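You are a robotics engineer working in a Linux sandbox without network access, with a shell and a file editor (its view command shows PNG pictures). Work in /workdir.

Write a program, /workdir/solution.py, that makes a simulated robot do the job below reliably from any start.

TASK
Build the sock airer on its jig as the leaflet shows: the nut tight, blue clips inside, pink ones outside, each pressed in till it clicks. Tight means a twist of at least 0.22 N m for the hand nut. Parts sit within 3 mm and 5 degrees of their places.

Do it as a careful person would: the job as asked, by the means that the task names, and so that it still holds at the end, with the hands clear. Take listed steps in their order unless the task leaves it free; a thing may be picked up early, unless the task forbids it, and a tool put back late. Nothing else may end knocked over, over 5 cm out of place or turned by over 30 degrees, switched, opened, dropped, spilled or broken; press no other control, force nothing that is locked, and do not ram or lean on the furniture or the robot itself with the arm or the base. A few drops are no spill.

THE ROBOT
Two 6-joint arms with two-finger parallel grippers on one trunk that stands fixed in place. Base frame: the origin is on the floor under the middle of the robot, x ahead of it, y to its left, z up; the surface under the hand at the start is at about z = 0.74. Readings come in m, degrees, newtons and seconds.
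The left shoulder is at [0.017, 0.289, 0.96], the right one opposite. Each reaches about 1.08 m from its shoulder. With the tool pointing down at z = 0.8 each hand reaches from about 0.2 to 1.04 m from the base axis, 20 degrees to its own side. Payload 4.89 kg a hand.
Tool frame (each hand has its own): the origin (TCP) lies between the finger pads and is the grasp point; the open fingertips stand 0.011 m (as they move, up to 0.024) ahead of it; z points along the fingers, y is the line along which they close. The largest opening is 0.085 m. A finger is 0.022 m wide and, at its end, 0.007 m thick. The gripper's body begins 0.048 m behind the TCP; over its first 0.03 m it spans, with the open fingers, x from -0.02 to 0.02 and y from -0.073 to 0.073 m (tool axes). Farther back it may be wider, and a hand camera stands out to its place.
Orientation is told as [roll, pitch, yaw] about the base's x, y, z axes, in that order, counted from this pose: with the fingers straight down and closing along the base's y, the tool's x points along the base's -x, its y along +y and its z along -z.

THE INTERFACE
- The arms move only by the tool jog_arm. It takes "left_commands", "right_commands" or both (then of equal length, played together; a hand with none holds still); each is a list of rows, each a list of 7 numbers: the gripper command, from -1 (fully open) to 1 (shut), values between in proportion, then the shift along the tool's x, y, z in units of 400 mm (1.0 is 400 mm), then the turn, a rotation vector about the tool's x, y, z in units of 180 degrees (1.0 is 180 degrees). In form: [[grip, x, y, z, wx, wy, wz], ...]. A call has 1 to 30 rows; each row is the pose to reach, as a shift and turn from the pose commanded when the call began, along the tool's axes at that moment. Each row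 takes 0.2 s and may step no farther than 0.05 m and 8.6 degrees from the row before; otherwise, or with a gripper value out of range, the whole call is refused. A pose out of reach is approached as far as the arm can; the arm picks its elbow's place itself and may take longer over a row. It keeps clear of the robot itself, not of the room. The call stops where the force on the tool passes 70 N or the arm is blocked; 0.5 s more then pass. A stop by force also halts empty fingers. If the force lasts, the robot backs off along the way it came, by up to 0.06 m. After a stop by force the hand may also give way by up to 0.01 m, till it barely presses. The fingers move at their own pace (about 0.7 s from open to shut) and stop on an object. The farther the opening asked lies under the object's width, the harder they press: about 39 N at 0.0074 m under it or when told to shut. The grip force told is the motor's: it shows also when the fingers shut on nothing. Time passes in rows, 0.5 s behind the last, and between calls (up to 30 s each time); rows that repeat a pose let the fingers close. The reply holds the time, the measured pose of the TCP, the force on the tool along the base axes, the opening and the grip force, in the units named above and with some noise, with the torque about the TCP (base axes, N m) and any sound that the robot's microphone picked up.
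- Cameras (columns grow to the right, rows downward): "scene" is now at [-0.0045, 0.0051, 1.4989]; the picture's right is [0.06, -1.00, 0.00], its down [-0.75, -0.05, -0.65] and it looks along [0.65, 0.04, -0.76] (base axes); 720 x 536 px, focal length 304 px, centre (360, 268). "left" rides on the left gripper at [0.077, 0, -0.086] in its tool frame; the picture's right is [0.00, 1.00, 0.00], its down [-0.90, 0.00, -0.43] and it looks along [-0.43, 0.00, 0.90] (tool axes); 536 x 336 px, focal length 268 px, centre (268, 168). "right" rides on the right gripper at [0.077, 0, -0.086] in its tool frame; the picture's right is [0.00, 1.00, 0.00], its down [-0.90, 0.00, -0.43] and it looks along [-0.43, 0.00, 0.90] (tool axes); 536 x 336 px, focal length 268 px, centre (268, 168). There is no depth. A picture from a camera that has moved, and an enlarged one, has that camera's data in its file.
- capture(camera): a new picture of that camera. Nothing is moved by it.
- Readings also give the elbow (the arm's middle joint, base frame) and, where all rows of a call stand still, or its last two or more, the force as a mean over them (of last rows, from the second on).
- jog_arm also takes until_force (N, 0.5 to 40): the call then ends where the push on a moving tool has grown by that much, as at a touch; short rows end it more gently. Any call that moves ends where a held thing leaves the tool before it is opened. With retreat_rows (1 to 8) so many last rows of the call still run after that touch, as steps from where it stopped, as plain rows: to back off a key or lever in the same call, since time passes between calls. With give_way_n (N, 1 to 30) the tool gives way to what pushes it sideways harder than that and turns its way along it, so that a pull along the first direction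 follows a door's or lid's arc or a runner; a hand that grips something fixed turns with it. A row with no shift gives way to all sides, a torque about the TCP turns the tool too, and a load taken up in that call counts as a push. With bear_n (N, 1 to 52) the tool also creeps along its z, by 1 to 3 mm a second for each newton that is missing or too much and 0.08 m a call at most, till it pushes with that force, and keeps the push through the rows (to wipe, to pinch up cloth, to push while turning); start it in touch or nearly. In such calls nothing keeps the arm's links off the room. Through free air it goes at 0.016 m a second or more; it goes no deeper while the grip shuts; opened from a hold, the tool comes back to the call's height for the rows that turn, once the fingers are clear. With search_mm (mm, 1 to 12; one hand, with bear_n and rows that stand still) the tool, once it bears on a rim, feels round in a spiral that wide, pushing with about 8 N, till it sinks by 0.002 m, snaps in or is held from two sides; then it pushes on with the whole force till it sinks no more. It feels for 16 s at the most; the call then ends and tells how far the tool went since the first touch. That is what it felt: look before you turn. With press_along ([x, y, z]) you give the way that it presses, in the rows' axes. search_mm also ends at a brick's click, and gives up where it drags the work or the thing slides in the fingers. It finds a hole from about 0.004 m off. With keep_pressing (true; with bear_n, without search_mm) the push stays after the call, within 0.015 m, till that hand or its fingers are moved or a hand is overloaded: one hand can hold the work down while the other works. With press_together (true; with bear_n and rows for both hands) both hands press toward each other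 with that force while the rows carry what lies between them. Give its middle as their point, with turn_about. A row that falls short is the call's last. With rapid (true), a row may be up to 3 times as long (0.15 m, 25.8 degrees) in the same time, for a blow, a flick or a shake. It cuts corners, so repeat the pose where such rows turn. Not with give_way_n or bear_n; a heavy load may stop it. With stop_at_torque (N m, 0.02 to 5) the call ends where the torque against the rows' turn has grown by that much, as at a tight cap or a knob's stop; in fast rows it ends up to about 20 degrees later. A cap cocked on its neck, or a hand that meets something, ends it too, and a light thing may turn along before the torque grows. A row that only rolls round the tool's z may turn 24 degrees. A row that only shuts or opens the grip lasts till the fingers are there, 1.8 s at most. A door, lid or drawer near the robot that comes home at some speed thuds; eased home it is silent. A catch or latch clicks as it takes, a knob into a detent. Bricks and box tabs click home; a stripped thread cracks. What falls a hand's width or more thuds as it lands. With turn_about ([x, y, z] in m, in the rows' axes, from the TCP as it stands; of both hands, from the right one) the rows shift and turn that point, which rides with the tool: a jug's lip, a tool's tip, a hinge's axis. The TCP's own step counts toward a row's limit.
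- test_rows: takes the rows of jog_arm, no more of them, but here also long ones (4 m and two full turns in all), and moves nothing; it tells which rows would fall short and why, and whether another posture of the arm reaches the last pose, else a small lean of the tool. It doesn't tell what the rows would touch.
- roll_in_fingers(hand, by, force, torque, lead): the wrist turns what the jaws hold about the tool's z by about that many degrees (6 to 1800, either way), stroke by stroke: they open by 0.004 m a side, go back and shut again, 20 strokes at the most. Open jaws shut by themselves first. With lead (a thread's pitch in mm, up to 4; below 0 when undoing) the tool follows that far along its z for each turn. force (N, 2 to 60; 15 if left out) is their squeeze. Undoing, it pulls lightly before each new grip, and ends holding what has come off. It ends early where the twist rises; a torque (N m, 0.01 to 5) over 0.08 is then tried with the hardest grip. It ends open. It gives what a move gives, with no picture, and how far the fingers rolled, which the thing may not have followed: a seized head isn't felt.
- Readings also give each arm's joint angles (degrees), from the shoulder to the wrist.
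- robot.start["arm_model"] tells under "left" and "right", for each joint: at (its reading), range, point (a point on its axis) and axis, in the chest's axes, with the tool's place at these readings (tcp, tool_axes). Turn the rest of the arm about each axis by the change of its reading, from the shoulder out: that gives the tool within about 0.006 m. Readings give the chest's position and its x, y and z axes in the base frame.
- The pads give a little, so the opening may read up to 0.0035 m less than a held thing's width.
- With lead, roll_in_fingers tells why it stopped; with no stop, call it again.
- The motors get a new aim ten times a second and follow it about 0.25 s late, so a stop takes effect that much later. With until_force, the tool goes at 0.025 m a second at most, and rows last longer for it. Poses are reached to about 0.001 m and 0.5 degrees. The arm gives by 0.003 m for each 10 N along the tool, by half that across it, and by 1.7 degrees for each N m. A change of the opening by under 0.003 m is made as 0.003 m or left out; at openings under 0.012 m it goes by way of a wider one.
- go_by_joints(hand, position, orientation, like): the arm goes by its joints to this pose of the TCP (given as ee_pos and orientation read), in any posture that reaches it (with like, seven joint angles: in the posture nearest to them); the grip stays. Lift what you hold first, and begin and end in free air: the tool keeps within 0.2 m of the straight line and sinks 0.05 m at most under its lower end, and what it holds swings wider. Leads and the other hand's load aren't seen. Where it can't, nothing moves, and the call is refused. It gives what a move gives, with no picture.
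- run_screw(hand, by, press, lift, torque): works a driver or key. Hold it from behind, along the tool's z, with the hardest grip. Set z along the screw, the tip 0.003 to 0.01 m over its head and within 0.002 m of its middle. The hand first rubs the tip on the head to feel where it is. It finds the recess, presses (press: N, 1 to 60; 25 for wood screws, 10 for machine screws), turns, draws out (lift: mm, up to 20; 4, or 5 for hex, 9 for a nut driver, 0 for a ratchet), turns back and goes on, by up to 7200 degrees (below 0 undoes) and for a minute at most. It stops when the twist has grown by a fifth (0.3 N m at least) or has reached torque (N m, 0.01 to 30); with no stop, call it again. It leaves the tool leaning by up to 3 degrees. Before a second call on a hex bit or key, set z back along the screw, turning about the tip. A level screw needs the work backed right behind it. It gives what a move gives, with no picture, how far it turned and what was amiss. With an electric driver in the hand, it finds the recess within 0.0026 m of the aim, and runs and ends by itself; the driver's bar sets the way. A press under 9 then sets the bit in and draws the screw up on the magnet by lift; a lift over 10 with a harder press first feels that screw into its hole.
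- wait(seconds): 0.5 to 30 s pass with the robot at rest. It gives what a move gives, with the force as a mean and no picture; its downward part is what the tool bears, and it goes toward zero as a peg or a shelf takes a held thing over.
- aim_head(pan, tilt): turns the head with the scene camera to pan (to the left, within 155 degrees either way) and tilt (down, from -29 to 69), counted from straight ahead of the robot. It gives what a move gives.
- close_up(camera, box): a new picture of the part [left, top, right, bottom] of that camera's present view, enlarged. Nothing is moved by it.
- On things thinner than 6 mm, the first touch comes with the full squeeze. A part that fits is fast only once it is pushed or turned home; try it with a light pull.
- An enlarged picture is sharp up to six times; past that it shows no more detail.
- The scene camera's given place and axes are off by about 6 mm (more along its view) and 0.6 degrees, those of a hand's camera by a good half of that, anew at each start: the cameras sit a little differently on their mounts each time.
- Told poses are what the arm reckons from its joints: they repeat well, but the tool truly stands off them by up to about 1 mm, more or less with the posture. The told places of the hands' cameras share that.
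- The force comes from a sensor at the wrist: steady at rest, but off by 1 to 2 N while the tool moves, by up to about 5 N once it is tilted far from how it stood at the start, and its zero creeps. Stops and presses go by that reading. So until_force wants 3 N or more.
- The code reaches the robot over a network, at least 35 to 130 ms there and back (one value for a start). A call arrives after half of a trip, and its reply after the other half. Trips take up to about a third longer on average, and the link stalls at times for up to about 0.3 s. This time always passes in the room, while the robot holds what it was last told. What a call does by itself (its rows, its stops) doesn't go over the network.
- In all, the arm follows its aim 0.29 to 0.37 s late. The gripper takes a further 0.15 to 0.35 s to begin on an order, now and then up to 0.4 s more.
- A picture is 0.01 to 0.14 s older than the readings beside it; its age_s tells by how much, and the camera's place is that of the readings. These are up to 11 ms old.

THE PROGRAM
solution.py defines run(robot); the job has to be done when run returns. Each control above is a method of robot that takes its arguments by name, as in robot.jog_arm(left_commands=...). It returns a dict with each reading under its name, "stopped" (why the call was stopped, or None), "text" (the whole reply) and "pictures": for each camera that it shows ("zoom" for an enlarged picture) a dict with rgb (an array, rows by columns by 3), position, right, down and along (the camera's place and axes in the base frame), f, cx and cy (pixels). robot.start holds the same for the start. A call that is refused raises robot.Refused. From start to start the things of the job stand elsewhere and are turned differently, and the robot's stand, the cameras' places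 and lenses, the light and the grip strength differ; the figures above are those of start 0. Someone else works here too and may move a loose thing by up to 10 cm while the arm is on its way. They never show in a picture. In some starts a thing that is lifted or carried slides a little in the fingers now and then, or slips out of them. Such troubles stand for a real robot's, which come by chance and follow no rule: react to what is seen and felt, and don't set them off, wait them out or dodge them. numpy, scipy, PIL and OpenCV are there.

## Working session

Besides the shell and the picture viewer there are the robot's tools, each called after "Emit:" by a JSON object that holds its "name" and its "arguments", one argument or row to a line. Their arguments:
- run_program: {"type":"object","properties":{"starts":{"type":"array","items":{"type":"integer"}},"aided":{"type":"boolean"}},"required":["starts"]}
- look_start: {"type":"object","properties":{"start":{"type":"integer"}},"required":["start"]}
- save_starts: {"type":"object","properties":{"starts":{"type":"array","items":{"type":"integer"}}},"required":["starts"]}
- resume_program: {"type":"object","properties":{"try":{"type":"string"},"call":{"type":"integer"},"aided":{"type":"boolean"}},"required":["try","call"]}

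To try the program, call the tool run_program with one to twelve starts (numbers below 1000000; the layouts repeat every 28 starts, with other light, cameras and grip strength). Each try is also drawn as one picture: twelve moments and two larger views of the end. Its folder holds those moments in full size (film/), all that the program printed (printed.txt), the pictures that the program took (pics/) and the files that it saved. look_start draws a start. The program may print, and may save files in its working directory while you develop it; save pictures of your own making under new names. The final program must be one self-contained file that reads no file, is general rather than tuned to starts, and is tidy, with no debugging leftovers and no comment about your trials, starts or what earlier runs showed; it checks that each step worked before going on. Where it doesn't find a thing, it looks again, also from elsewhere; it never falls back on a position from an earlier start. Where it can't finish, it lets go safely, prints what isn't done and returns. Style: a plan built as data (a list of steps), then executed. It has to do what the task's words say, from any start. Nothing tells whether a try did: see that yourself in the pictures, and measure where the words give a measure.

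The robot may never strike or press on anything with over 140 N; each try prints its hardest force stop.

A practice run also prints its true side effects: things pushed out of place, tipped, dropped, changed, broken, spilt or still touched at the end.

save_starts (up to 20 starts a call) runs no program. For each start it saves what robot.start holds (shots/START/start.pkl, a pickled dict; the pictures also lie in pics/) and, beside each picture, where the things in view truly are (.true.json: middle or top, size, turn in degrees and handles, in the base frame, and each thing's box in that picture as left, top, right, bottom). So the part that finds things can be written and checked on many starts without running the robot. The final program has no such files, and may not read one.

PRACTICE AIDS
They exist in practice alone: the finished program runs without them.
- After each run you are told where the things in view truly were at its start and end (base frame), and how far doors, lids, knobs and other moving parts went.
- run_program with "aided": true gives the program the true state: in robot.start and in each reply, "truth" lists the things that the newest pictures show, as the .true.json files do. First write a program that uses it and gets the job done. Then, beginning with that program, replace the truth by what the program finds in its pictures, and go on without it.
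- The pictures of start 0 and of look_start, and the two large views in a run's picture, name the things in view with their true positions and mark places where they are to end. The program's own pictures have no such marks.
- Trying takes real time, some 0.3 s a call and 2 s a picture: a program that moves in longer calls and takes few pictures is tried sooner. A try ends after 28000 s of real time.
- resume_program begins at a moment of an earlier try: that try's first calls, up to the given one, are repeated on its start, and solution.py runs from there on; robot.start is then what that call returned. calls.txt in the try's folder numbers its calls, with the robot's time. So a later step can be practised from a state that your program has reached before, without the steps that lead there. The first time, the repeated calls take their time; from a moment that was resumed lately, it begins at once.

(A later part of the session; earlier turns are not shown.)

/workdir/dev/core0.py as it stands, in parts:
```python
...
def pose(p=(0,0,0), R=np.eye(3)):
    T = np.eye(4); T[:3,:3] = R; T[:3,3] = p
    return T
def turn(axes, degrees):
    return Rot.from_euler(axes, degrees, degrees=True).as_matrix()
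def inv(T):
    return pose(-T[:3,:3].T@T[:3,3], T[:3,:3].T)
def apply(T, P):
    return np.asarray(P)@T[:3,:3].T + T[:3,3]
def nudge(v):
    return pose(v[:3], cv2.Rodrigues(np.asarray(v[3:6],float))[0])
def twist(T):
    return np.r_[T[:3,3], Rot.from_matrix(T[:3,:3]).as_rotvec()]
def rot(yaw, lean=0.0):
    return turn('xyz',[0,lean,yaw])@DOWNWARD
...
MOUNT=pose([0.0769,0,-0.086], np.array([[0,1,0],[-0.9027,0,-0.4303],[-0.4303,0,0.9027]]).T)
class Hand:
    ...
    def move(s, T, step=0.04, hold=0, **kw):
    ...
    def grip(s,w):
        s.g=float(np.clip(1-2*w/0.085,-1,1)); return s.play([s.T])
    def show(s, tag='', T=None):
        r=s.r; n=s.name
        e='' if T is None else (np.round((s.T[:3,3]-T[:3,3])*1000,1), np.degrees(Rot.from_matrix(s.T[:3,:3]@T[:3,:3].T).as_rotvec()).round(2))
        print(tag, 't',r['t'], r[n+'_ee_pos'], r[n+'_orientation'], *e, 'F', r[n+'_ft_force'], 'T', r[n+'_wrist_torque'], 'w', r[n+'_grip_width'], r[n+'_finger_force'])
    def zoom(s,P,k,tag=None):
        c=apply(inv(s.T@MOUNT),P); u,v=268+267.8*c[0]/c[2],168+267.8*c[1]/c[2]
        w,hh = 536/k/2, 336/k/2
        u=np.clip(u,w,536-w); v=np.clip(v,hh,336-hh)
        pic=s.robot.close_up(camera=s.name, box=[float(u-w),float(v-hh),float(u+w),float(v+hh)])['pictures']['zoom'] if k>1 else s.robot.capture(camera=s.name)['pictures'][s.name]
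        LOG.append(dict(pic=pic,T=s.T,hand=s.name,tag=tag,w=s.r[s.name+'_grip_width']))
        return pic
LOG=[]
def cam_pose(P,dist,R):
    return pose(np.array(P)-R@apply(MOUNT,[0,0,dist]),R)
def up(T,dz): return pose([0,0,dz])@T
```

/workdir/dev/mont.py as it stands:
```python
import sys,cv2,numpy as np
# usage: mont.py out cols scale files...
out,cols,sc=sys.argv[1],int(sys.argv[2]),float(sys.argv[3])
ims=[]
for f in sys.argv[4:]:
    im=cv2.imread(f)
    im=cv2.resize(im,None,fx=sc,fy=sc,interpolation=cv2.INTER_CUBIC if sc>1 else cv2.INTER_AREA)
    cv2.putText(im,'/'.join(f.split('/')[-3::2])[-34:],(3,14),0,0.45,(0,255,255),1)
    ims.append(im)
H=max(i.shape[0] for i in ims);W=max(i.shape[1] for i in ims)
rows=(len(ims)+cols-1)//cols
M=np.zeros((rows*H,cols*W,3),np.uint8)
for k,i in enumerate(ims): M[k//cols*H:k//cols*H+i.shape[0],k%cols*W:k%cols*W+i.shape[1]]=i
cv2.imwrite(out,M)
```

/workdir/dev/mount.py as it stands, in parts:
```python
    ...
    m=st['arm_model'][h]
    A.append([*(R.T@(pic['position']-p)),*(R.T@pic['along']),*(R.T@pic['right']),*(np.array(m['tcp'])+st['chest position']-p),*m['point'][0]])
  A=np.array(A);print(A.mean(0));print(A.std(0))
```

View /workdir/tmp/a.png

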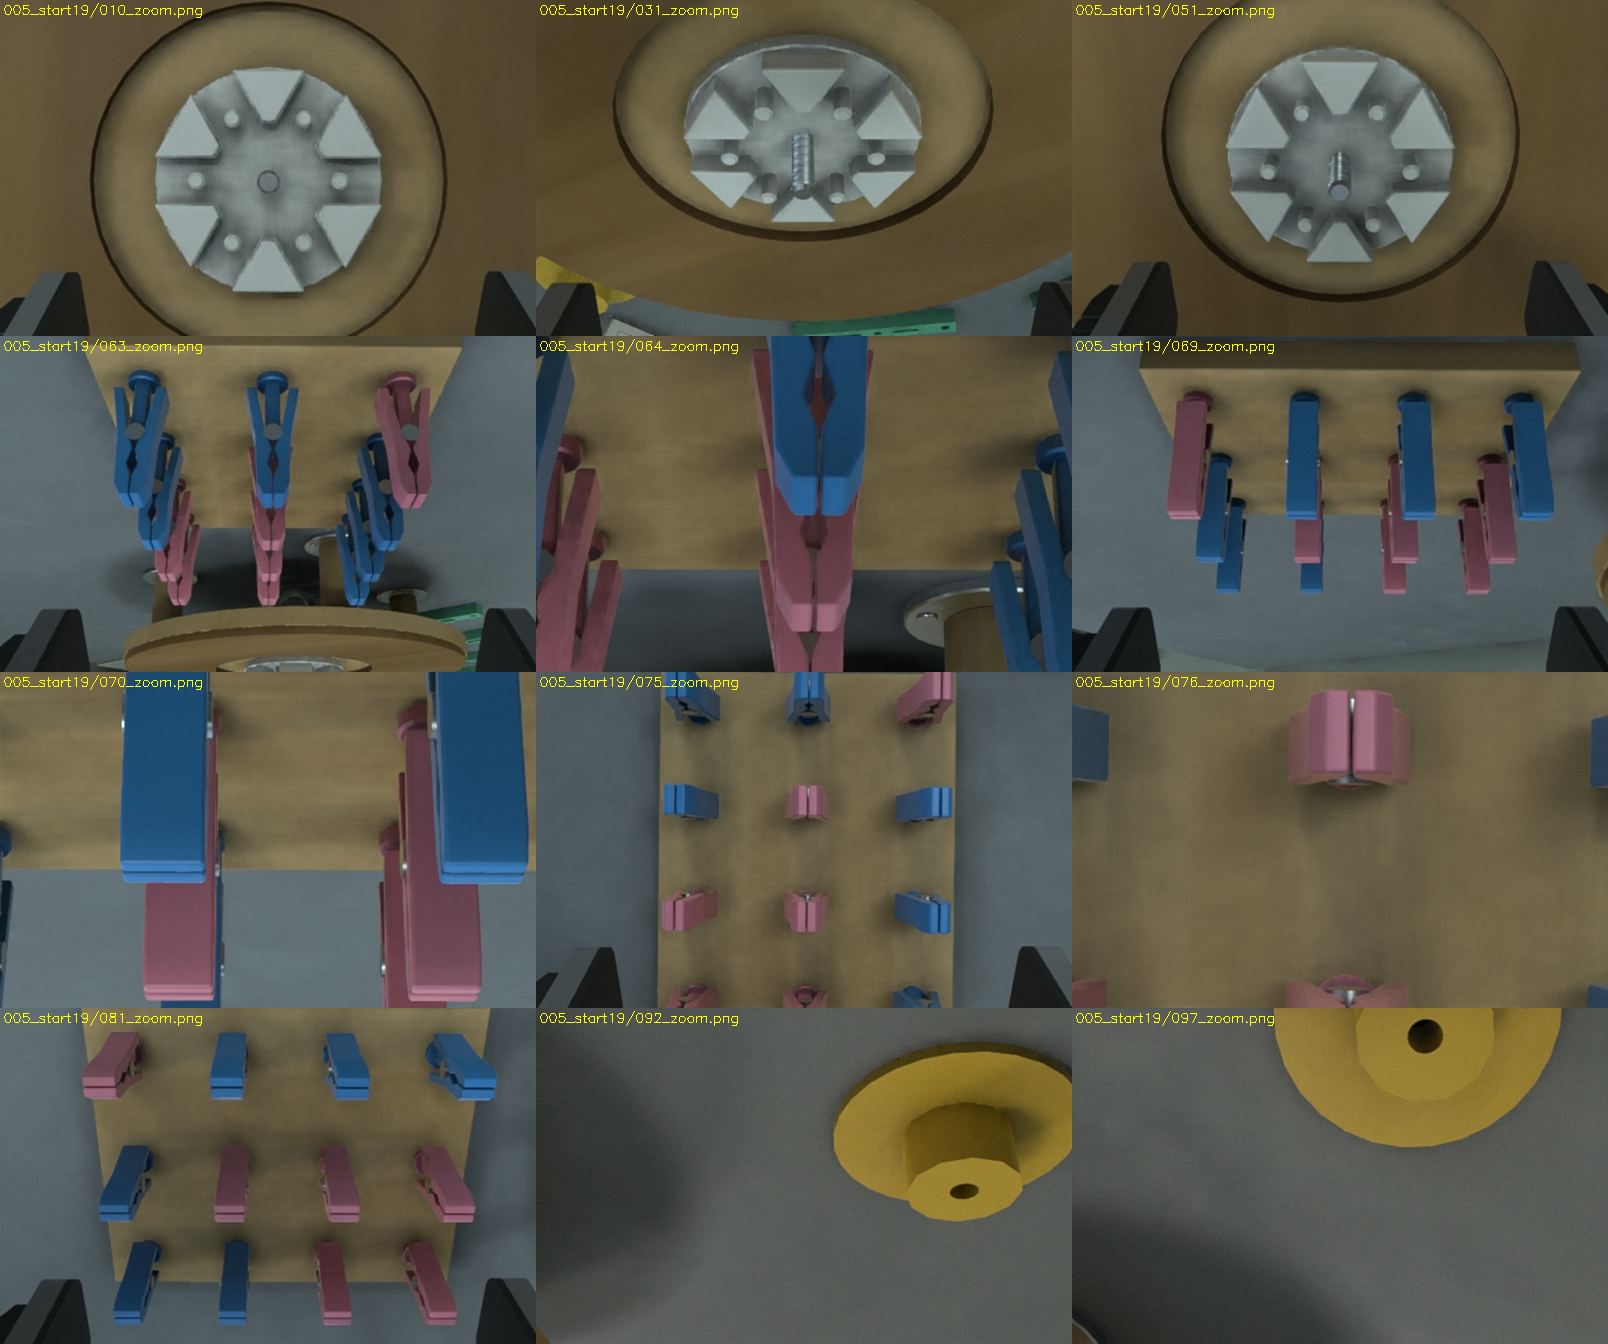

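```bash
cd /workdir; cat > dev/vis0.py <<'EOF'
import sys; sys.path.insert(0,'/workdir/dev')
from core0 import *
from scipy.optimize import least_squares
class View:
    def __init__(s,pic,fix=np.eye(4)):
        R=np.array([pic['right'],pic['down'],pic['along']]).T
        s.told=pose(pic['position'],Rot.from_matrix(R).as_matrix()); s.fix=fix
        s.f=pic['f']; s.c=np.array([pic['cx'],pic['cy']])-0.5; s.rgb=pic['rgb']
        s.img=cv2.GaussianBlur(s.rgb.astype(np.float32),(0,0),0.8)
    @property
    def T(s): return s.told@s.fix
    def project(s,P):
        c=apply(inv(s.T),P); return s.c+s.f*c[...,:2]/c[...,2:]
    def ray(s,uv):
        uv=np.asarray(uv,float); d=np.concatenate([(uv-s.c)/s.f,np.ones(uv.shape[:-1]+(1,))],-1)@s.T[:3,:3].T
        return d/np.linalg.norm(d,axis=-1,keepdims=True)
    def onz(s,uv,z):
        d=s.ray(uv); return s.T[:3,3]+d*(z-s.T[2,3])/d[...,2:]
    def sample(s,uv):
        return cv2.remap(s.img,uv[...,0].astype(np.float32),uv[...,1].astype(np.float32),cv2.INTER_LINEAR,borderMode=cv2.BORDER_REPLICATE)
    def edges(s,P,t,reach):
        p=s.project(P); d=s.project(P+t*1e-4)-p; d/=np.linalg.norm(d,axis=1,keepdims=True); n=d[:,::-1]*[1,-1]
        k=np.arange(-reach-2,reach+3)
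        prof=np.mean([s.sample(p[:,None]+n[:,None]*k[:,None]+d[:,None]*j) for j in (-1.5,0,1.5)],0)
        g=np.linalg.norm(prof[:,2:]-prof[:,:-2],axis=2); k=k[1:-1]
        peak=(g[:,1:-1]>=g[:,2:])&(g[:,1:-1]>g[:,:-2])
        sc=g[:,1:-1]*peak*np.exp(-0.5*(k[1:-1]/(0.7*reach))**2)
        i=sc.argmax(1)+1; r=np.arange(len(p)); a,b,c=g[r,i-1],g[r,i],g[r,i+1]
        off=k[i]+0.5*(a-c)/np.minimum(a-2*b+c,-1e-6)
        h,w=s.rgb.shape[:2]
        ok=(sc.max(1)>5)&(p[:,0]>3)&(p[:,1]>3)&(p[:,0]<w-4)&(p[:,1]<h-4)
        return p+n*off[:,None],n,ok
    def draw(s,P,sc=2,col=(255,0,0),im=None):
        if im is None: im=cv2.resize(s.rgb,None,fx=sc,fy=sc,interpolation=cv2.INTER_CUBIC)
        for u,v in (s.project(P)+.5)*sc-.5:
            if 0<=v<im.shape[0]-1 and 0<=u<im.shape[1]-1: im[int(round(v)),int(round(u))]=col
        return im
    def rect(s,T,xr,yr,res):
        X,Y=np.meshgrid(np.arange(*xr,res),np.arange(*yr,res)[::-1]); uv=s.project(apply(T,np.stack([X,Y,0*X],-1)))
        return cv2.remap(s.rgb,uv[...,0].astype(np.float32),uv[...,1].astype(np.float32),cv2.INTER_CUBIC)
def tri(vs,uvs):
    A=np.zeros((3,3));b=np.zeros(3)
    for v,uv in zip(vs,uvs):
        d=v.ray(uv);M=np.eye(3)-np.outer(d,d);A+=M;b+=M@v.T[:3,3]
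    return np.linalg.solve(A,b)
def circle(c,r,n):
    a=(np.arange(n)+.3)*2*np.pi/n
    return np.c_[c[0]+r*np.cos(a),c[1]+r*np.sin(a),c[2]+0*a,-np.sin(a),np.cos(a),0*a]
def line(a,b,n,m=0.12):
    a,b=np.array(a,float),np.array(b,float); k=np.linspace(m,1-m,n)[:,None]
    return np.c_[a+(b-a)*k,np.tile((b-a)/np.linalg.norm(b-a),(n,1))]
def place(T,E): return np.c_[apply(T,E[:,:3]),E[:,3:]@T[:3,:3].T]
def save(n,im): cv2.imwrite(n,im[...,::-1])
EOF
cat > tmp/t.py <<'EOF'
import sys; sys.path.insert(0,'dev')
from vis0 import *
LG=pickle.load(open('runs/005_start19/log.pkl','rb'))
V=[View(l['pic']) for l in LG]
for l,v in list(zip(LG,V))[::4]: print(l['hand'],l['tag'],twist(inv(MOUNT)@inv(l['T'])@v.told)*1000)
print(tri([V[0],V[4],V[7]],[(268.5,181.5),(265,190),(267,191)]))
print(tri([V[0],V[7]],[(339,181),(339,172)]),tri([V[0],V[7]],[(195,181),(195,172)]))
print(tri([V[0],V[7]],[(303,292),(299,261)]),tri([V[0],V[7]],[(233,70),(230,62)]))
EOF
python3 tmp/t.py
```

```text
right hub [ 0.2169 -0.155   0.6405 -0.4113 -1.0612 -1.0639]
right hub [ 0.2601 -0.5936  0.3767 -0.6666  0.2854 -1.0118]
right hub [-0.5882 -0.2779  0.6798  0.5084  2.4077 -0.6231]
right board [ 0.17   -0.5383 -0.0979 -0.5432  0.5767 -0.6805]
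right board [-0.0832 -0.9135  0.8209 -1.1243  0.8037 -0.0154]
left nut [ 0.0439  0.1791 -0.2097  0.0812  0.0477  0.1592]
left hub [ 0.5223  0.376  -0.2639  0.8778 -0.1088  2.1499]
left hub [ 0.1165  0.5978  0.0261 -0.6223  0.7648  0.1147]
[0.6262 0.0036 0.8431]
[0.6276 0.0283 0.8275] [ 0.6278 -0.0225  0.8276]
[0.6671 0.0157 0.8257] [ 0.5886 -0.0093  0.8262]
```

```bash
cd /workdir; cat > tmp/hubfit.py <<'EOF'
import sys; sys.path.insert(0,'dev')
from vis0 import *
LG=pickle.load(open('runs/005_start19/log.pkl','rb'))
names='aout bout ain bin rring zring Rpin rpin zpin rs zs'.split()
sh0=np.array([39.3,12.6,22,2.7,62,-10,25.4,2.2,1.5,3.2,17])/1000
def model(sh):
    aout,bout,ain,bn,rr,zr,Rp,rp,zp,rs,zs=sh
    E=[circle([0,0,zr],rr,90),circle([0,0,zs],rs,10)]
    for k in range(6):
        T=pose(R=turn('z',60*k+30))
        E+=[place(T,np.vstack([line([aout,-bout,0],[aout,bout,0],8),line([ain,bn,0],[aout,bout,0],6),line([ain,-bn,0],[aout,-bout,0],6)]))]
        E+=[place(pose(R=turn('z',60*k)),circle([Rp,0,zp],rp,8))]
    return np.vstack(E)
for hand in ('right','left'):
  for mode in ('cam','tool'):
    Ls=[l for l in LG if l['hand']==hand and l['tag']=='hub']
    V=[View(l['pic']) for l in Ls]
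    if mode=='tool':
        for l,v in zip(Ls,V): v.told=l['T']@MOUNT
    x=np.r_[0.6277,0.003,0.826,np.radians(30),np.zeros(6),sh0]
    def E(x):
        for v in V: v.fix=nudge(x[4:10])
        return place(pose(x[:3],turn('z',np.degrees(x[3]))),model(x[10:]))
    for it,reach in enumerate((20,16,12,8,6,4,3,3,3)):
        e=E(x); M=[v.edges(e[:,:3],e[:,3:],reach) for v in V]
        def res(x):
            e=E(x)
            return np.concatenate([(((v.project(e[:,:3])-q)*n).sum(1))[ok] for v,(q,n,ok) in zip(V,M)]+[(x[10:]-sh0)*(30000 if it<4 else 300)])
        r=least_squares(res,x,loss='cauchy',f_scale=reach/5,x_scale=1e-3,max_nfev=15); x=r.x
    print(hand,mode,x[:3],np.degrees(x[3]).round(2),x[4:7]*1000,np.degrees(x[7:10]),'med',np.median(abs(r.fun)))
    print('   ',dict(zip(names,(x[10:]*1000).round(2).tolist())))
    e=E(x)
    if mode=='cam': save(f'tmp/{hand}.png',np.hstack([V[i].draw(e[:,:3],2)[:,150:930] for i in (0,4)]))
EOF
python3 tmp/hubfit.py; python3 dev/mont.py tmp/a.png 1 1 tmp/right.png tmp/left.png
```

```text
right cam [0.6249 0.     0.8266] 30.11 [-3.3749 -1.0694 -7.2617] [0.4272 0.0708 0.041 ] med 0.2944558449600265
    {'aout': 40.36, 'bout': 13.14, 'ain': 22.21, 'bin': 2.33, 'rring': 68.02, 'zring': -14.66, 'Rpin': 26.05, 'rpin': 2.92, 'zpin': 1.23, 'rs': 2.95, 'zs': 17.3}
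right tool [ 0.625  -0.0002  0.8272] 29.94 [-2.8905 -1.4552 -6.1657] [ 0.3272 -0.0362  0.1473] med 0.3051742406001605
    {'aout': 40.18, 'bout': 13.09, 'ain': 22.18, 'bin': 2.4, 'rring': 67.62, 'zring': -14.38, 'Rpin': 25.94, 'rpin': 2.91, 'zpin': 1.24, 'rs': 2.96, 'zs': 17.16}
left cam [ 0.625  -0.0008  0.8277] 30.35 [ 0.1688 -2.469  -4.2383] [-0.2218  0.2683 -0.1396] med 0.26701962208216057
    {'aout': 40.33, 'bout': 13.12, 'ain': 22.24, 'bin': 2.3, 'rring': 67.96, 'zring': -14.55, 'Rpin': 26.04, 'rpin': 2.92, 'zpin': 1.26, 'rs': 2.99, 'zs': 17.36}
left tool [ 0.6245 -0.0008  0.827 ] 30.1 [ 0.6295 -2.8311 -3.4138] [-0.3198  0.1659  0.078 ] med 0.32137684627431545
    {'aout': 40.27, 'bout': 13.11, 'ain': 22.23, 'bin': 2.32, 'rring': 67.81, 'zring': -14.47, 'Rpin': 25.97, 'rpin': 2.92, 'zpin': 1.26, 'rs': 2.94, 'zs': 17.32}
```

View /workdir/tmp/a.png

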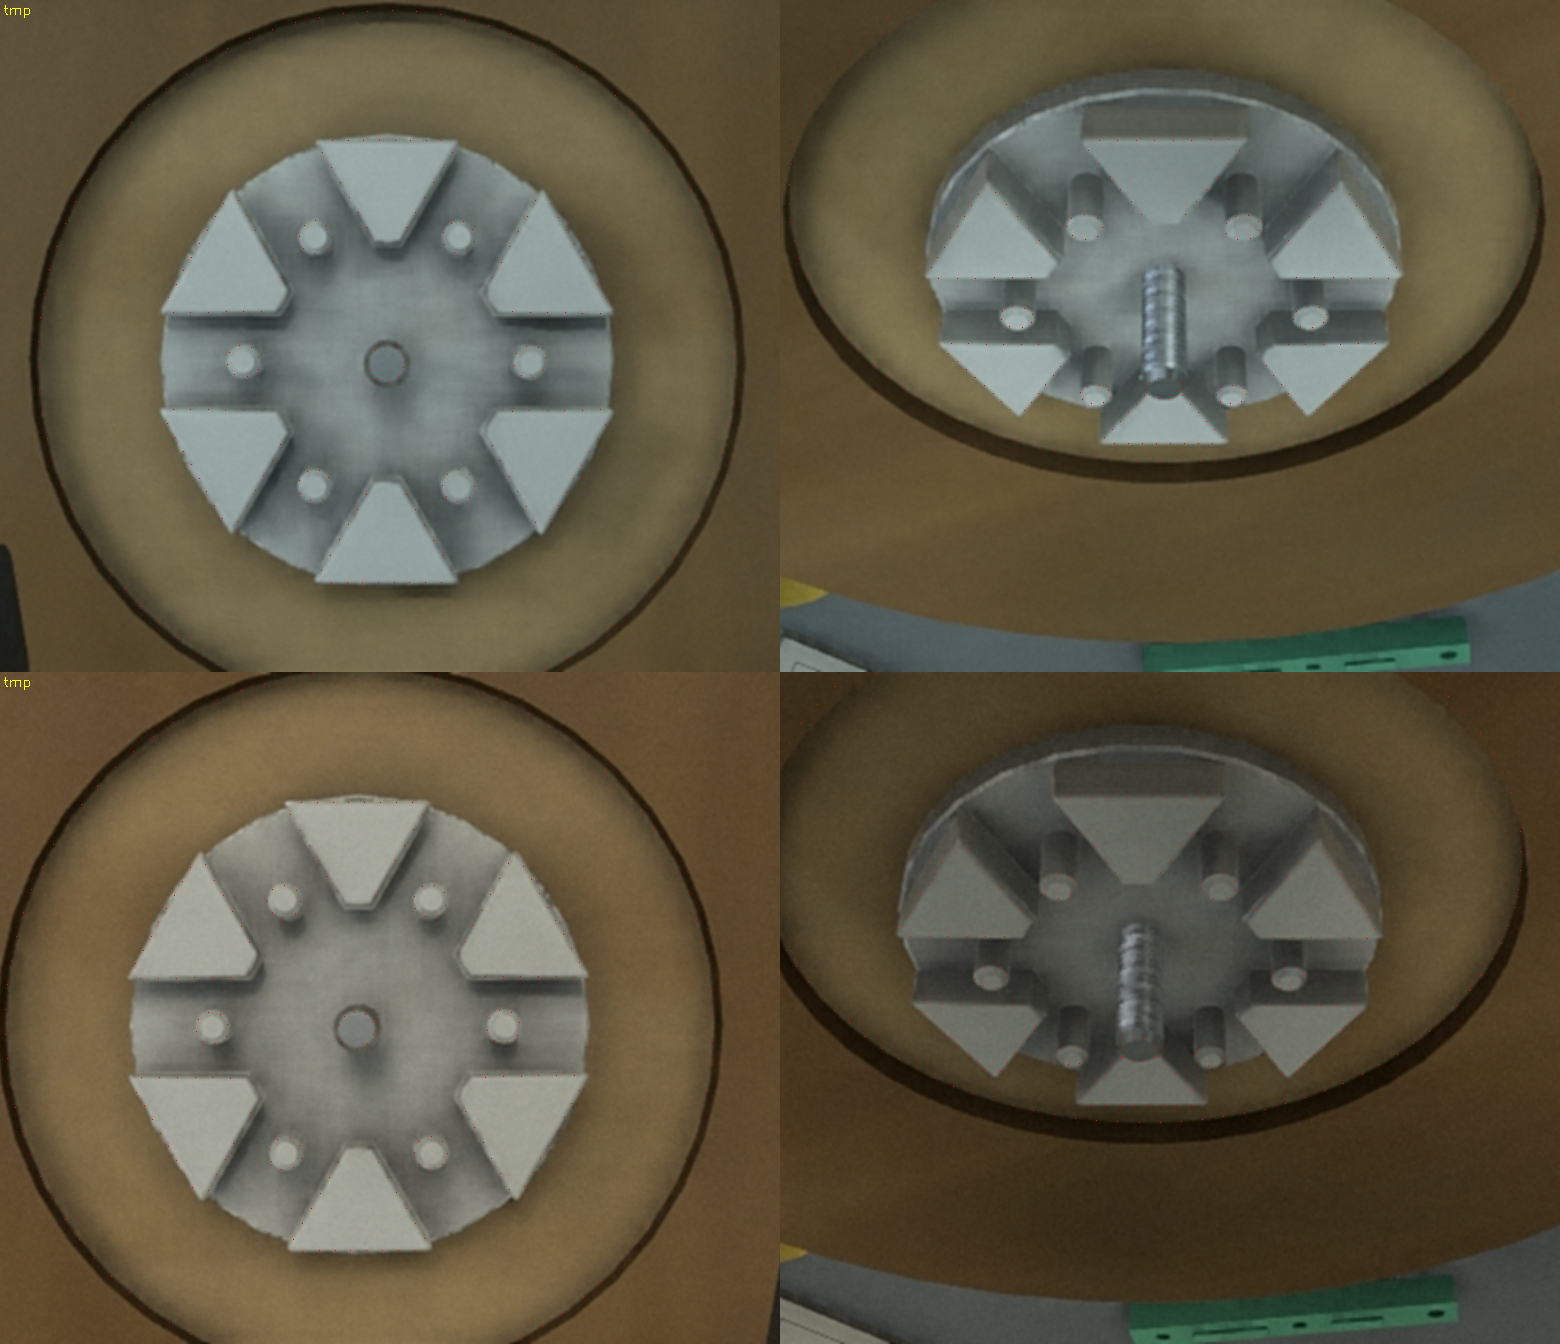

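```bash
cd /workdir; cat dev/core0.py > solution.py; cat >> solution.py <<'EOF'
def run(robot):
    L = Hand(robot,'left'); H = Hand(robot,'right')
    L.move(pose([0.45,0.55,1.05], rot(0,0)))
    J=np.array([0.625,0.0,0.827])
    T=cam_pose(J,.17,rot(0,0))
    H.move(up(T,.03)); H.move(T)
    H.zoom(J,2,(0,0,0))
    seq=[(0,0,0),(0,0,0)]+[(0,.3,0)]*4+[(0,-.3,0)]*5+[(0,1,0),(0,-1,0),(0,1,0),(0,5,0),(0,-5,0)]+[(.3,0,0)]*4+[(-.3,0,0)]*4+[(1,0,0),(-1,0,0),(5,0,0),(-5,0,0)]+[(0,0,5),(0,0,5),(0,0,-2),(0,0,-2),(0,0,-2),(0,0,-2),(0,0,-2),(0,0,10),(0,0,-10),(0,0,10),(0,0,-10)]
    for d in seq:
        H.move(pose(np.array(d)/1000)@H.T)
        H.zoom(J,2,d)
    pickle.dump(LOG,open('log.pkl','wb'))
EOF
cat > tmp/small.py <<'EOF'
import sys,glob; sys.path.insert(0,'dev')
from vis0 import *
LG=pickle.load(open(sorted(glob.glob('runs/*/log.pkl'))[-1],'rb'))
src=open('tmp/hubfit.py').read(); exec(src[src.index('def model'):src.index('for hand')])
M=model(np.array([40.35,13.13,22.22,2.32,68,-14.6,26.05,2.92,1.25,2.97,17.3])/1000)
fix=nudge(np.r_[np.array([-3.3749,-1.0694,-7.2617])/1000,np.radians([0.4272,0.0708,0.041])])
HUB=pose([0.6249,0,0.8266],turn('z',30.11)); e=place(HUB,M)
cum=np.zeros(3); ref=None
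for l in LG:
    v=View(l['pic'],fix); x=np.zeros(6)
    for reach in (8,4,3):
        q,n,ok=v.edges(e[:,:3],e[:,3:],reach)
        def res(x):
            v.fix=fix@nudge(x); return ((v.project(e[:,:3])-q)*n).sum(1)[ok]
        x=least_squares(res,x,loss='cauchy',f_scale=.5,x_scale=1e-3).x; res(x)
    cum+=l['tag']
    A=[v.T@inv(fix)@inv(MOUNT),v.told@inv(MOUNT),l['T']]
    if ref is None: ref=A
    D=[(a[:3,3]-r[:3,3])*1000 for a,r in zip(A,ref)]
    print(cum.round(1),'true-cmd',(D[0]-cum).round(2),'cam-true',(D[1]-D[0]).round(2),'tool-true',(D[2]-D[0]).round(2), np.degrees(Rot.from_matrix(A[1][:3,:3]@ref[1][:3,:3].T).as_rotvec()).round(2))
EOF
```

```text
(no output)
```

Emit:
{"name": "run_program", "arguments": {
  "starts": [19],
  "aided": true
}}

```text
start 19: the program ran to its end; ended at 40 s after 82 calls; force stops 0; side effects: none; picture: runs/006_start19/film.png
truly, at the start (base frame, m): airer arm middle [0.551, 0.167, 0.747], turned 11.0 degrees; airer arm middle [0.407, 0.237, 0.747], turned -134.0 degrees; airer arm middle [0.544, 0.29, 0.747], turned 20.0 degrees; airer arm middle [0.724, 0.283, 0.747], turned -19.0 degrees; airer arm middle [0.564, 0.42, 0.747], turned -12.0 degrees; airer arm middle [0.612, 0.546, 0.747], turned -5.0 degrees; sock clip middle [0.523, -0.323, 0.778], turned -30.0 degrees; sock clip middle [0.479, -0.296, 0.778], turned -30.0 degrees; sock clip middle [0.457, -0.23, 0.778], turned -30.0 degrees; sock clip middle [0.547, -0.283, 0.778], turned -30.0 degrees; sock clip middle [0.504, -0.151, 0.778], turned -30.0 degrees; sock clip middle [0.48, -0.191, 0.778], turned -30.0 degrees; sock clip middle [0.549, -0.177, 0.778], turned -30.0 degrees; sock clip middle [0.502, -0.257, 0.778],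 turned -30.0 degrees; sock clip middle [0.57, -0.243, 0.778], turned -30.0 degrees; sock clip middle [0.525, -0.217, 0.778], turned -30.0 degrees
truly, at the end (base frame, m): airer arm middle [0.551, 0.167, 0.747], turned 11.0 degrees; airer arm middle [0.407, 0.237, 0.747], turned -134.0 degrees; airer arm middle [0.544, 0.29, 0.747], turned 20.0 degrees; airer arm middle [0.724, 0.283, 0.747], turned -19.0 degrees; airer arm middle [0.564, 0.42, 0.747], turned -12.0 degrees; airer arm middle [0.612, 0.546, 0.747], turned -5.0 degrees; sock clip middle [0.523, -0.323, 0.778], turned -30.0 degrees; sock clip middle [0.479, -0.296, 0.778], turned -30.0 degrees; sock clip middle [0.457, -0.23, 0.778], turned -30.0 degrees; sock clip middle [0.547, -0.283, 0.778], turned -30.0 degrees; sock clip middle [0.504, -0.151, 0.778], turned -30.0 degrees; sock clip middle [0.48, -0.191, 0.778], turned -30.0 degrees; sock clip middle [0.549, -0.177, 0.778], turned -30.0 degrees; sock clip middle [0.502, -0.257, 0.778], turned -30.0 degrees; sock clip middle [0.57, -0.243, 0.778], turned -30.0 degrees; sock clip middle [0.525, -0.217, 0.778], turned -30.0 degrees
```

```bash
cd /workdir; python3 tmp/small.py
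```

```text
[0. 0. 0.] true-cmd [0. 0. 0.] cam-true [0. 0. 0.] tool-true [0. 0. 0.] [-0. -0. -0.]
[0. 0. 0.] true-cmd [-0.03 -0.07  0.03] cam-true [-0.05 -0.04  0.09] tool-true [ 0.03  0.07 -0.13] [-0.01 -0.01 -0.  ]
[0. 0. 0.] true-cmd [-0.04 -0.08  0.02] cam-true [-0.04 -0.03  0.1 ] tool-true [ 0.04  0.08 -0.12] [-0.01 -0.01 -0.  ]
[0.  0.3 0. ] true-cmd [-0.05 -0.37  0.01] cam-true [-0.03 -0.05  0.11] tool-true [ 0.05  0.07 -0.11] [-0.01 -0.01 -0.  ]
[0.  0.6 0. ] true-cmd [-0.22  0.38  0.08] cam-true [0.06 0.06 0.26] tool-true [0.22 0.12 0.02] [ 0.   -0.03  0.02]
[0.  0.9 0. ] true-cmd [-0.23  0.03  0.01] cam-true [0.07 0.01 0.33] tool-true [ 0.23  0.17 -0.01] [ 0.   -0.03  0.02]
[0.  1.2 0. ] true-cmd [-0.23 -0.27  0.02] cam-true [0.08 0.   0.32] tool-true [ 0.23  0.17 -0.02] [ 0.   -0.03  0.02]
[0.  0.9 0. ] true-cmd [-0.2   0.06  0.05] cam-true [ 0.04 -0.02  0.29] tool-true [ 0.2   0.14 -0.05] [ 0.01 -0.03  0.02]
[0.  0.6 0. ] true-cmd [-0.21  0.37  0.05] cam-true [ 0.06 -0.03  0.29] tool-true [ 0.21  0.13 -0.05] [ 0.   -0.03  0.02]
[0.  0.3 0. ] true-cmd [-0.22  0.64  0.04] cam-true [ 0.06 -0.    0.3 ] tool-true [ 0.22  0.16 -0.04] [ 0.   -0.03  0.02]
[ 0. -0.  0.] true-cmd [-0.06 -0.08  0.04] cam-true [0.1  0.09 0.09] tool-true [ 0.06 -0.02 -0.14] [ 0.   -0.03  0.01]
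[ 0.  -0.3  0. ] true-cmd [-0.04  0.24  0.04] cam-true [0.09 0.06 0.1 ] tool-true [ 0.04  0.06 -0.14] [-0.   -0.03  0.01]
[0.  0.7 0. ] true-cmd [-0.18  0.32  0.1 ] cam-true [-0.19 -0.01  0.23] tool-true [ 0.08 -0.22 -0.2 ] [ 0.01 -0.02 -0.  ]
[ 0.  -0.3  0. ] true-cmd [-0.04  0.26  0.01] cam-true [-0.24  0.13  0.31] tool-true [ 0.04  0.14 -0.21] [ 0.   -0.01 -0.01]
[0.  0.7 0. ] true-cmd [-0.16  0.33  0.2 ] cam-true [ 0.13 -0.    0.36] tool-true [ 0.06  0.27 -0.2 ] [ 0.   -0.05  0.02]
[0.  5.7 0. ] true-cmd [-0.31 -0.04 -0.72] cam-true [-0.26  0.11  0.04] tool-true [ 0.11 -0.06 -0.08] [-0.02 -0.02  0.  ]
[0.  0.7 0. ] true-cmd [ 0.16  0.18 -0.29] cam-true [-0.23 -0.09  0.22] tool-true [-0.06  0.12  0.09] [ 0.01 -0.02 -0.01]
[0.3 0.7 0. ] true-cmd [-0.05  0.06 -0.51] cam-true [-0.31  0.01  0.44] tool-true [-0.05  0.04  0.01] [-0.01 -0.02 -0.01]
[0.6 0.7 0. ] true-cmd [-0.4   0.07 -0.49] cam-true [-0.27 -0.    0.42] tool-true [-0.    0.03 -0.01] [-0.01 -0.02 -0.01]
[0.9 0.7 0. ] true-cmd [ 0.33  0.24 -0.4 ] cam-true [-0.09 -0.05  0.14] tool-true [-0.13  0.16 -0.1 ] [-0.01 -0.03  0.01]
[1.2 0.7 0. ] true-cmd [ 0.03  0.23 -0.43] cam-true [-0.17 -0.05  0.17] tool-true [-0.13  0.17 -0.07] [-0.01 -0.04  0.  ]
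[0.9 0.7 0. ] true-cmd [ 0.32  0.23 -0.43] cam-true [-0.16 -0.05  0.18] tool-true [-0.12  0.17 -0.07] [-0.01 -0.04  0.  ]
[0.6 0.7 0. ] true-cmd [-0.43  0.1  -0.48] cam-true [-0.31 -0.02  0.23] tool-true [ 0.03 -0.1  -0.22] [-0.   -0.04 -0.01]
[0.3 0.7 0. ] true-cmd [-0.11  0.07 -0.43] cam-true [-0.33  0.01  0.19] tool-true [ 0.01 -0.07 -0.17] [-0.   -0.04 -0.01]
[-0.   0.7  0. ] true-cmd [ 0.18  0.09 -0.41] cam-true [-0.32  0.    0.17] tool-true [ 0.02 -0.09 -0.19] [-0.   -0.04 -0.01]
[1.  0.7 0. ] true-cmd [ 0.22  0.22 -0.41] cam-true [-0.31 -0.11  0.32] tool-true [ 0.08 -0.02  0.01] [ 0.01 -0.01 -0.  ]
[-0.   0.7  0. ] true-cmd [ 0.2   0.12 -0.39] cam-true [-0.16  0.02  0.42] tool-true [-0.1   0.08  0.09] [-0.   -0.02  0.03]
[5.  0.7 0. ] true-cmd [-0.46 -0.32 -0.36] cam-true [-0.15  0.1   0.15] tool-true [ 0.16  0.02 -0.04] [-0.01  0.01 -0.  ]
[0.  0.7 0. ] true-cmd [-0.21  0.27 -0.39] cam-true [-0.23 -0.04  0.25] tool-true [ 0.01  0.13 -0.21] [ 0.02 -0.04  0.01]
[0.  0.7 5. ] true-cmd [-0.33  0.3   0.05] cam-true [-0.15  0.02  0.16] tool-true [-0.07  0.   -0.15] [-0.01 -0.01  0.02]
[ 0.   0.7 10. ] true-cmd [-0.52  0.26 -0.27] cam-true [0.05 0.14 0.4 ] tool-true [ 0.12  0.04 -0.33] [-0.   -0.02  0.01]
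[0.  0.7 8. ] true-cmd [-0.41  0.28 -0.05] cam-true [-0.15  0.12  0.28] tool-true [0.21 0.02 0.05] [ 0.   -0.02 -0.  ]
[0.  0.7 6. ] true-cmd [-0.47  0.33 -0.03] cam-true [ 0.02 -0.13  0.27] tool-true [-0.03 -0.03  0.03] [-0.   -0.03  0.01]
[0.  0.7 4. ] true-cmd [-0.45  0.33 -0.03] cam-true [-0.11 -0.01  0.27] tool-true [0.25 0.17 0.03] [-0.   -0.03  0.02]
[0.  0.7 2. ] true-cmd [-0.43  0.36 -0.11] cam-true [-0.24  0.03  0.25] tool-true [-0.07  0.14  0.01] [-0.01 -0.02  0.  ]
[0.  0.7 0. ] true-cmd [-0.4   0.35 -0.21] cam-true [-0.26  0.17  0.14] tool-true [0.   0.25 0.01] [ 0.   -0.02  0.01]
[ 0.   0.7 10. ] true-cmd [-0.62  0.29 -0.39] cam-true [0.04 0.02 0.52] tool-true [ 0.02 -0.09 -0.21] [-0.   -0.02  0.01]
[0.  0.7 0. ] true-cmd [-0.3   0.43 -0.03] cam-true [-0.14  0.11  0.48] tool-true [ 0.1  -0.13  0.03] [-0.   -0.04  0.03]
[ 0.   0.7 10. ] true-cmd [-0.6   0.31 -0.39] cam-true [0.03 0.18 0.32] tool-true [ 0.2  -0.01 -0.11] [-0.01 -0.02  0.  ]
[0.  0.7 0. ] true-cmd [-0.37  0.43 -0.02] cam-true [-0.1   0.06  0.15] tool-true [-0.13  0.07 -0.08] [ 0.   -0.02 -0.01]
```

```bash
cd /workdir; cat dev/core0.py > solution.py; cat >> solution.py <<'EOF'
def run(robot):
    L = Hand(robot,'left'); H = Hand(robot,'right')
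    rng=np.random.default_rng(0)
    C=H.T; D=[]
    def step(v):
        nonlocal C
        H.r=robot.jog_arm(right_commands=[[H.g,*(v/[.4,.4,.4,np.pi,np.pi,np.pi]).tolist()]])
        C=C@nudge(v); D.append((v,C,H.T,H.r['right_joint angles']))
    for i in range(30): step(np.r_[0,0.0002,0,0,0,0])
    for i in range(20): step(np.r_[0,0,0,0,0,np.radians(0.1)])
    for i in range(30): step(np.r_[0,0.0001,0.005*(-1)**i,0,0,0])
    for i in range(4): step(np.r_[0,0,0,0,0.08,0.12])
    for i in range(30): step(np.r_[0,0.0002,0,0,0,0])
    for i in range(60): step(np.r_[rng.uniform(-.006,.006,3),0,0,0])
    pickle.dump(D,open('steps.pkl','wb'))
    H.move(pose([0.42,-0.05,0.95],rot(0)))
    for w in (0.085,0.04,0.028,0.016,0.012,0):
        H.move(pose([0.42,-0.05,0.775],rot(0))); H.grip(w); H.show(f'w{w}')
        H.zoom(H.T[:3,3],1.5 if w>0.05 else 3,'fing')
        H.move(up(H.T,-0.03),step=0.002,until_force=5); H.show('  touch')
        H.r=robot.wait(seconds=0.5); H.show('  wait')
    for i in range(6):
        H.move(up(H.T,-0.002),hold=2); H.show('  push')
    H.move(up(H.T,0.05))
    pickle.dump(LOG,open('log.pkl','wb'))
EOF
cat > tmp/steps.py <<'EOF'
import sys,glob; sys.path.insert(0,'dev')
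from vis0 import *
D=pickle.load(open(sorted(glob.glob('runs/*/steps.pkl'))[-1],'rb'))
c=np.array([d[1][:3,3] for d in D])*1000; m=np.array([d[2][:3,3] for d in D])*1000
np.set_printoptions(precision=1,linewidth=250)
print(c[:30,1]);print(m[:30,1])
print(np.array([np.degrees(np.arctan2(-d[2][0,1],d[2][1,1])) for d in D[30:50]]))
print(c[50:80,1]);print(m[50:80,1])
print((m[84:114]-m[84]).T)
print('err',(m-c)[114:].mean(0),(m-c)[114:].std(0)*10,'/10'); print('grid',abs(np.exp(2j*np.pi*m[114:]).mean(0))*10)
EOF
```

```text
(no output)
```

Emit:
{"name": "run_program", "arguments": {
  "starts": [19],
  "aided": true
}}

```text
start 19: the program ran to its end; ended at 191 s after 212 calls; force stops 0; side effects: none; picture: runs/007_start19/film.png
truly, at the start (base frame, m): airer arm middle [0.551, 0.167, 0.747], turned 11.0 degrees; airer arm middle [0.407, 0.237, 0.747], turned -134.0 degrees; airer arm middle [0.544, 0.29, 0.747], turned 20.0 degrees; airer arm middle [0.724, 0.283, 0.747], turned -19.0 degrees; airer arm middle [0.564, 0.42, 0.747], turned -12.0 degrees; airer arm middle [0.612, 0.546, 0.747], turned -5.0 degrees; sock clip middle [0.523, -0.323, 0.778], turned -30.0 degrees; sock clip middle [0.479, -0.296, 0.778], turned -30.0 degrees; sock clip middle [0.457, -0.23, 0.778], turned -30.0 degrees; sock clip middle [0.547, -0.283, 0.778], turned -30.0 degrees; sock clip middle [0.504, -0.151, 0.778], turned -30.0 degrees; sock clip middle [0.48, -0.191, 0.778], turned -30.0 degrees; sock clip middle [0.549, -0.177, 0.778], turned -30.0 degrees; sock clip middle [0.502, -0.257, 0.778], turned -30.0 degrees; sock clip middle [0.57, -0.243, 0.778], turned -30.0 degrees; sock clip middle [0.525, -0.217, 0.778], turned -30.0 degrees
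truly, at the end (base frame, m): airer arm middle [0.551, 0.167, 0.747], turned 11.0 degrees; airer arm middle [0.407, 0.237, 0.747], turned -134.0 degrees; airer arm middle [0.544, 0.29, 0.747], turned 20.0 degrees; airer arm middle [0.724, 0.283, 0.747], turned -19.0 degrees; airer arm middle [0.564, 0.42, 0.747], turned -12.0 degrees; airer arm middle [0.612, 0.546, 0.747], turned -5.0 degrees; sock clip middle [0.523, -0.323, 0.778], turned -30.0 degrees; sock clip middle [0.479, -0.296, 0.778], turned -30.0 degrees; sock clip middle [0.457, -0.23, 0.778], turned -30.0 degrees; sock clip middle [0.504, -0.151, 0.778], turned -30.0 degrees; sock clip middle [0.48, -0.191, 0.778], turned -30.0 degrees; sock clip middle [0.549, -0.177, 0.778], turned -30.0 degrees; sock clip middle [0.57, -0.243, 0.778], turned -30.0 degrees; sock clip middle [0.525, -0.217, 0.778], turned -30.0 degrees; sock clip middle [0.434, -0.27, 0.778], turned -30.0 degrees; sock clip middle [0.593, -0.204, 0.778], turned -30.0 degrees
n row 8 (right hand): the force on the tool changed by as much as was asked; the commanded pose now lies on the row's line, as far along as the tool got ["stopped in row 8 (right hand): the force on the tool changed by as much as was asked; the commanded pose now lies on the row's line, as far along as the tool got"]
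  touch t 170.6 [0.4193, -0.0505, 0.7646] [-0.2, 0.0, 0.2] F [0.3, 0.0, 0.9] T [0.0, 0.05, 0.0] w 0.0166 0.2
  wait t 171.6 [0.4194, -0.0505, 0.7647] [-0.2, 0.0, 0.2] F [0.2, 0.0, 0.7] T [-0.01, 0.06, 0.0] w 0.0166 0.1
w0.012 t 173.7 [0.4202, -0.0501, 0.7746] [0.0, -0.3, -0.2] F [-0.1, -0.4, -0.2] T [0.05, 0.0, -0.02] w 0.0122 0.0
   >> stopped in row 8 (right hand): the force on the tool changed by as much as was asked; the commanded pose now lies on the row's line, as far along as the tool got ["stopped in row 8 (right hand): the force on the tool changed by as much as was asked; the commanded pose now lies on the row's line, as far along as the tool got"]
  touch t 175.8 [0.4202, -0.05, 0.765] [0.0, -0.3, -0.2] F [0.6, 0.2, 0.5] T [-0.04, 0.05, 0.01] w 0.0122 0.1
  wait t 176.8 [0.4202, -0.05, 0.765] [0.0, -0.3, -0.2] F [0.5, 0.1, 0.4] T [-0.02, 0.07, 0.01] w 0.0122 0.1
w0 t 178.9 [0.42, -0.0502, 0.7748] [-0.1, 0.2, 0.3] F [0.0, -0.2, 0.0] T [0.03, 0.0, -0.03] w 0.0 26.4
   >> stopped in row 8 (right hand): the force on the tool changed by as much as was asked; the commanded pose now lies on the row's line, as far along as the tool got ["stopped in row 8 (right hand): the force on the tool changed by as much as was asked; the commanded pose now lies on the row's line, as far along as the tool got"]
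  touch t 181.1 [0.42, -0.05, 0.7643] [-0.1, 0.2, 0.3] F [0.3, -0.3, 1.1] T [0.05, 0.04, 0.0] w 0.0 27.0
  wait t 182.1 [0.42, -0.05, 0.7643] [-0.1, 0.2, 0.3] F [0.3, -0.3, 0.8] T [0.05, 0.02, -0.01] w 0.0 26.7
  push t 183.3 [0.42, -0.05, 0.7642] [-0.1, 0.1, 0.2] F [-1.0, -1.2, 5.7] T [0.04, 0.03, 0.0] w 0.0 26.6
  push t 184.6 [0.42, -0.05, 0.7642] [-0.1, 0.1, 0.2] F [-2.3, -2.0, 11.0] T [0.01, 0.02, 0.01] w 0.0 26.4
  push t 185.8 [0.42, -0.05, 0.7642] [-0.1, 0.0, 0.2] F [-3.5, -3.0, 16.5] T [0.0, 0.05, -0.01] w 0.0 26.2
  push t 187.1 [0.42, -0.05, 0.7642] [-0.1, 0.0, 0.2] F [-4.6, -3.9, 22.2] T [-0.01, 0.09, 0.01] w 0.0 26.9
  push t 188.3 [0.42, -0.05, 0.7642] [-0.1, 0.0, 0.2] F [-5.7, -4.7, 27.2] T [-0.05, 0.13, -0.01] w 0.0 26.3
  push t 189.5 [0.4199, -0.05, 0.7642] [-0.1, 0.0, 0.2] F [-7.1, -5.4, 32.7] T [-0.08, 0.12, -0.03] w 0.0 26.7
```

```bash
cd /workdir; python3 tmp/steps.py; head -12 runs/007*/printed.txt
```

```text
[-226.3 -226.1 -225.9 -225.7 -225.5 -225.3 -225.1 -224.9 -224.7 -224.5 -224.3 -224.1 -223.9 -223.7 -223.5 -223.3 -223.1 -222.9 -222.7 -222.5 -222.3 -222.1 -221.9 -221.7 -221.5 -221.3 -221.1 -220.9 -220.7 -220.5]
[-226.2 -226.3 -226.3 -225.4 -225.5 -225.5 -225.4 -225.5 -224.5 -224.4 -224.4 -224.4 -224.4 -223.4 -223.3 -223.3 -223.3 -223.3 -223.3 -222.2 -222.2 -222.2 -222.3 -222.2 -221.2 -221.2 -221.2 -221.2 -220.3 -220.3]
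[ 0.   0.   0.  -0.6 -0.5 -0.5 -0.5 -0.5 -1.1 -1.  -1.  -1.  -1.  -1.6 -1.6 -1.6 -1.6 -1.6 -2.  -2. ]
[-220.4 -220.3 -220.2 -220.1 -220.  -219.9 -219.8 -219.7 -219.6 -219.5 -219.4 -219.3 -219.2 -219.1 -219.  -218.9 -218.8 -218.7 -218.6 -218.5 -218.4 -218.3 -218.2 -218.1 -218.  -217.9 -217.8 -217.7 -217.6 -217.5]
[-220.4 -220.4 -220.3 -220.4 -220.4 -220.3 -220.1 -219.4 -219.4 -219.3 -219.5 -219.3 -219.3 -219.5 -219.3 -219.3 -219.5 -219.3 -218.2 -218.3 -218.2 -218.2 -218.3 -218.2 -218.  -218.2 -218.3 -218.2 -217.3 -217.3]
[[ 0.   0.   0.  -0.2 -0.1  0.9  0.9  0.9  0.9  0.8  0.8  0.8  0.8  0.8  1.7  1.7  1.7  1.7  1.7  1.7  1.7  2.5  2.6  2.6  2.6  2.6  2.6  2.4  2.4  2.4]
 [ 0.   0.   0.   0.9  0.9  1.2  1.2  1.2  1.2  2.   1.9  1.9  1.9  1.9  3.3  3.2  3.3  3.3  3.3  3.2  3.3  4.2  4.2  4.2  4.2  4.2  4.2  5.3  5.3  5.3]
 [ 0.   0.   0.   0.1  0.1  0.1  0.   0.   0.   0.  -0.1 -0.1 -0.1 -0.1  0.2  0.2  0.1  0.1  0.1  0.1  0.1 -0.8 -0.8 -0.8 -0.8 -0.8 -0.8 -0.8 -0.8 -0.8]]
err [ 0.1  0.3 -0. ] [3.1 3.  2.9] /10
grid [1.  0.7 0.6]
w0.085 t 150.2 [0.4203, -0.0489, 0.7755] [0.3, 0.1, 0.1] F [0.4, -0.5, 0.8] T [0.06, 0.05, 0.01] w 0.0853 0.1
   >> stopped in row 15 (right hand): the force on the tool changed by as much as was asked; the commanded pose now lies on the row's line, as far along as the tool got ["stopped in row 15 (right hand): the force on the tool changed by as much as was asked; the commanded pose now lies on the row's line, as far along as the tool got"]
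  touch t 153.8 [0.4202, -0.0489, 0.7516] [0.2, 0.1, 0.1] F [0.3, 0.1, 1.3] T [-0.01, 0.07, -0.01] w 0.0853 0.4
  wait t 154.9 [0.4203, -0.0489, 0.7517] [0.3, 0.1, 0.1] F [0.3, -0.1, 1.1] T [0.01, 0.06, 0.0] w 0.0853 0.0
w0.04 t 157.3 [0.4196, -0.05, 0.7748] [-0.2, 0.0, -0.4] F [0.4, 0.0, -0.3] T [0.0, 0.06, -0.02] w 0.0403 0.1
   >> stopped in row 8 (right hand): the force on the tool changed by as much as was asked; the commanded pose now lies on the row's line, as far along as the tool got ["stopped in row 8 (right hand): the force on the tool changed by as much as was asked; the commanded pose now lies on the row's line, as far along as the tool got"]
  touch t 159.6 [0.4196, -0.0499, 0.763] [-0.2, 0.0, -0.4] F [0.5, -0.2, 0.4] T [0.0, 0.04, 0.0] w 0.0403 0.1
  wait t 160.6 [0.4196, -0.0499, 0.763] [-0.2, 0.0, -0.4] F [0.2, -0.3, 0.4] T [0.03, 0.02, 0.0] w 0.0403 0.1
w0.028 t 162.7 [0.4196, -0.0505, 0.7749] [0.3, 0.1, 0.2] F [0.2, 0.2, 0.3] T [-0.04, 0.03, -0.01] w 0.0284 0.0
   >> stopped in row 8 (right hand): the force on the tool changed by as much as was asked; the commanded pose now lies on the row's line, as far along as the tool got ["stopped in row 8 (right hand): the force on the tool changed by as much as was asked; the commanded pose now lies on the row's line, as far along as the tool got"]
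  touch t 164.9 [0.4207, -0.0504, 0.7643] [0.3, 0.1, 0.3] F [0.6, -0.6, 1.2] T [0.1, 0.06, -0.01] w 0.0284 0.0
  wait t 165.9 [0.4207, -0.0505, 0.7643] [0.3, 0.1, 0.2] F [0.0, -0.4, 1.0] T [0.07, 0.01, -0.01] w 0.0284 0.0
```

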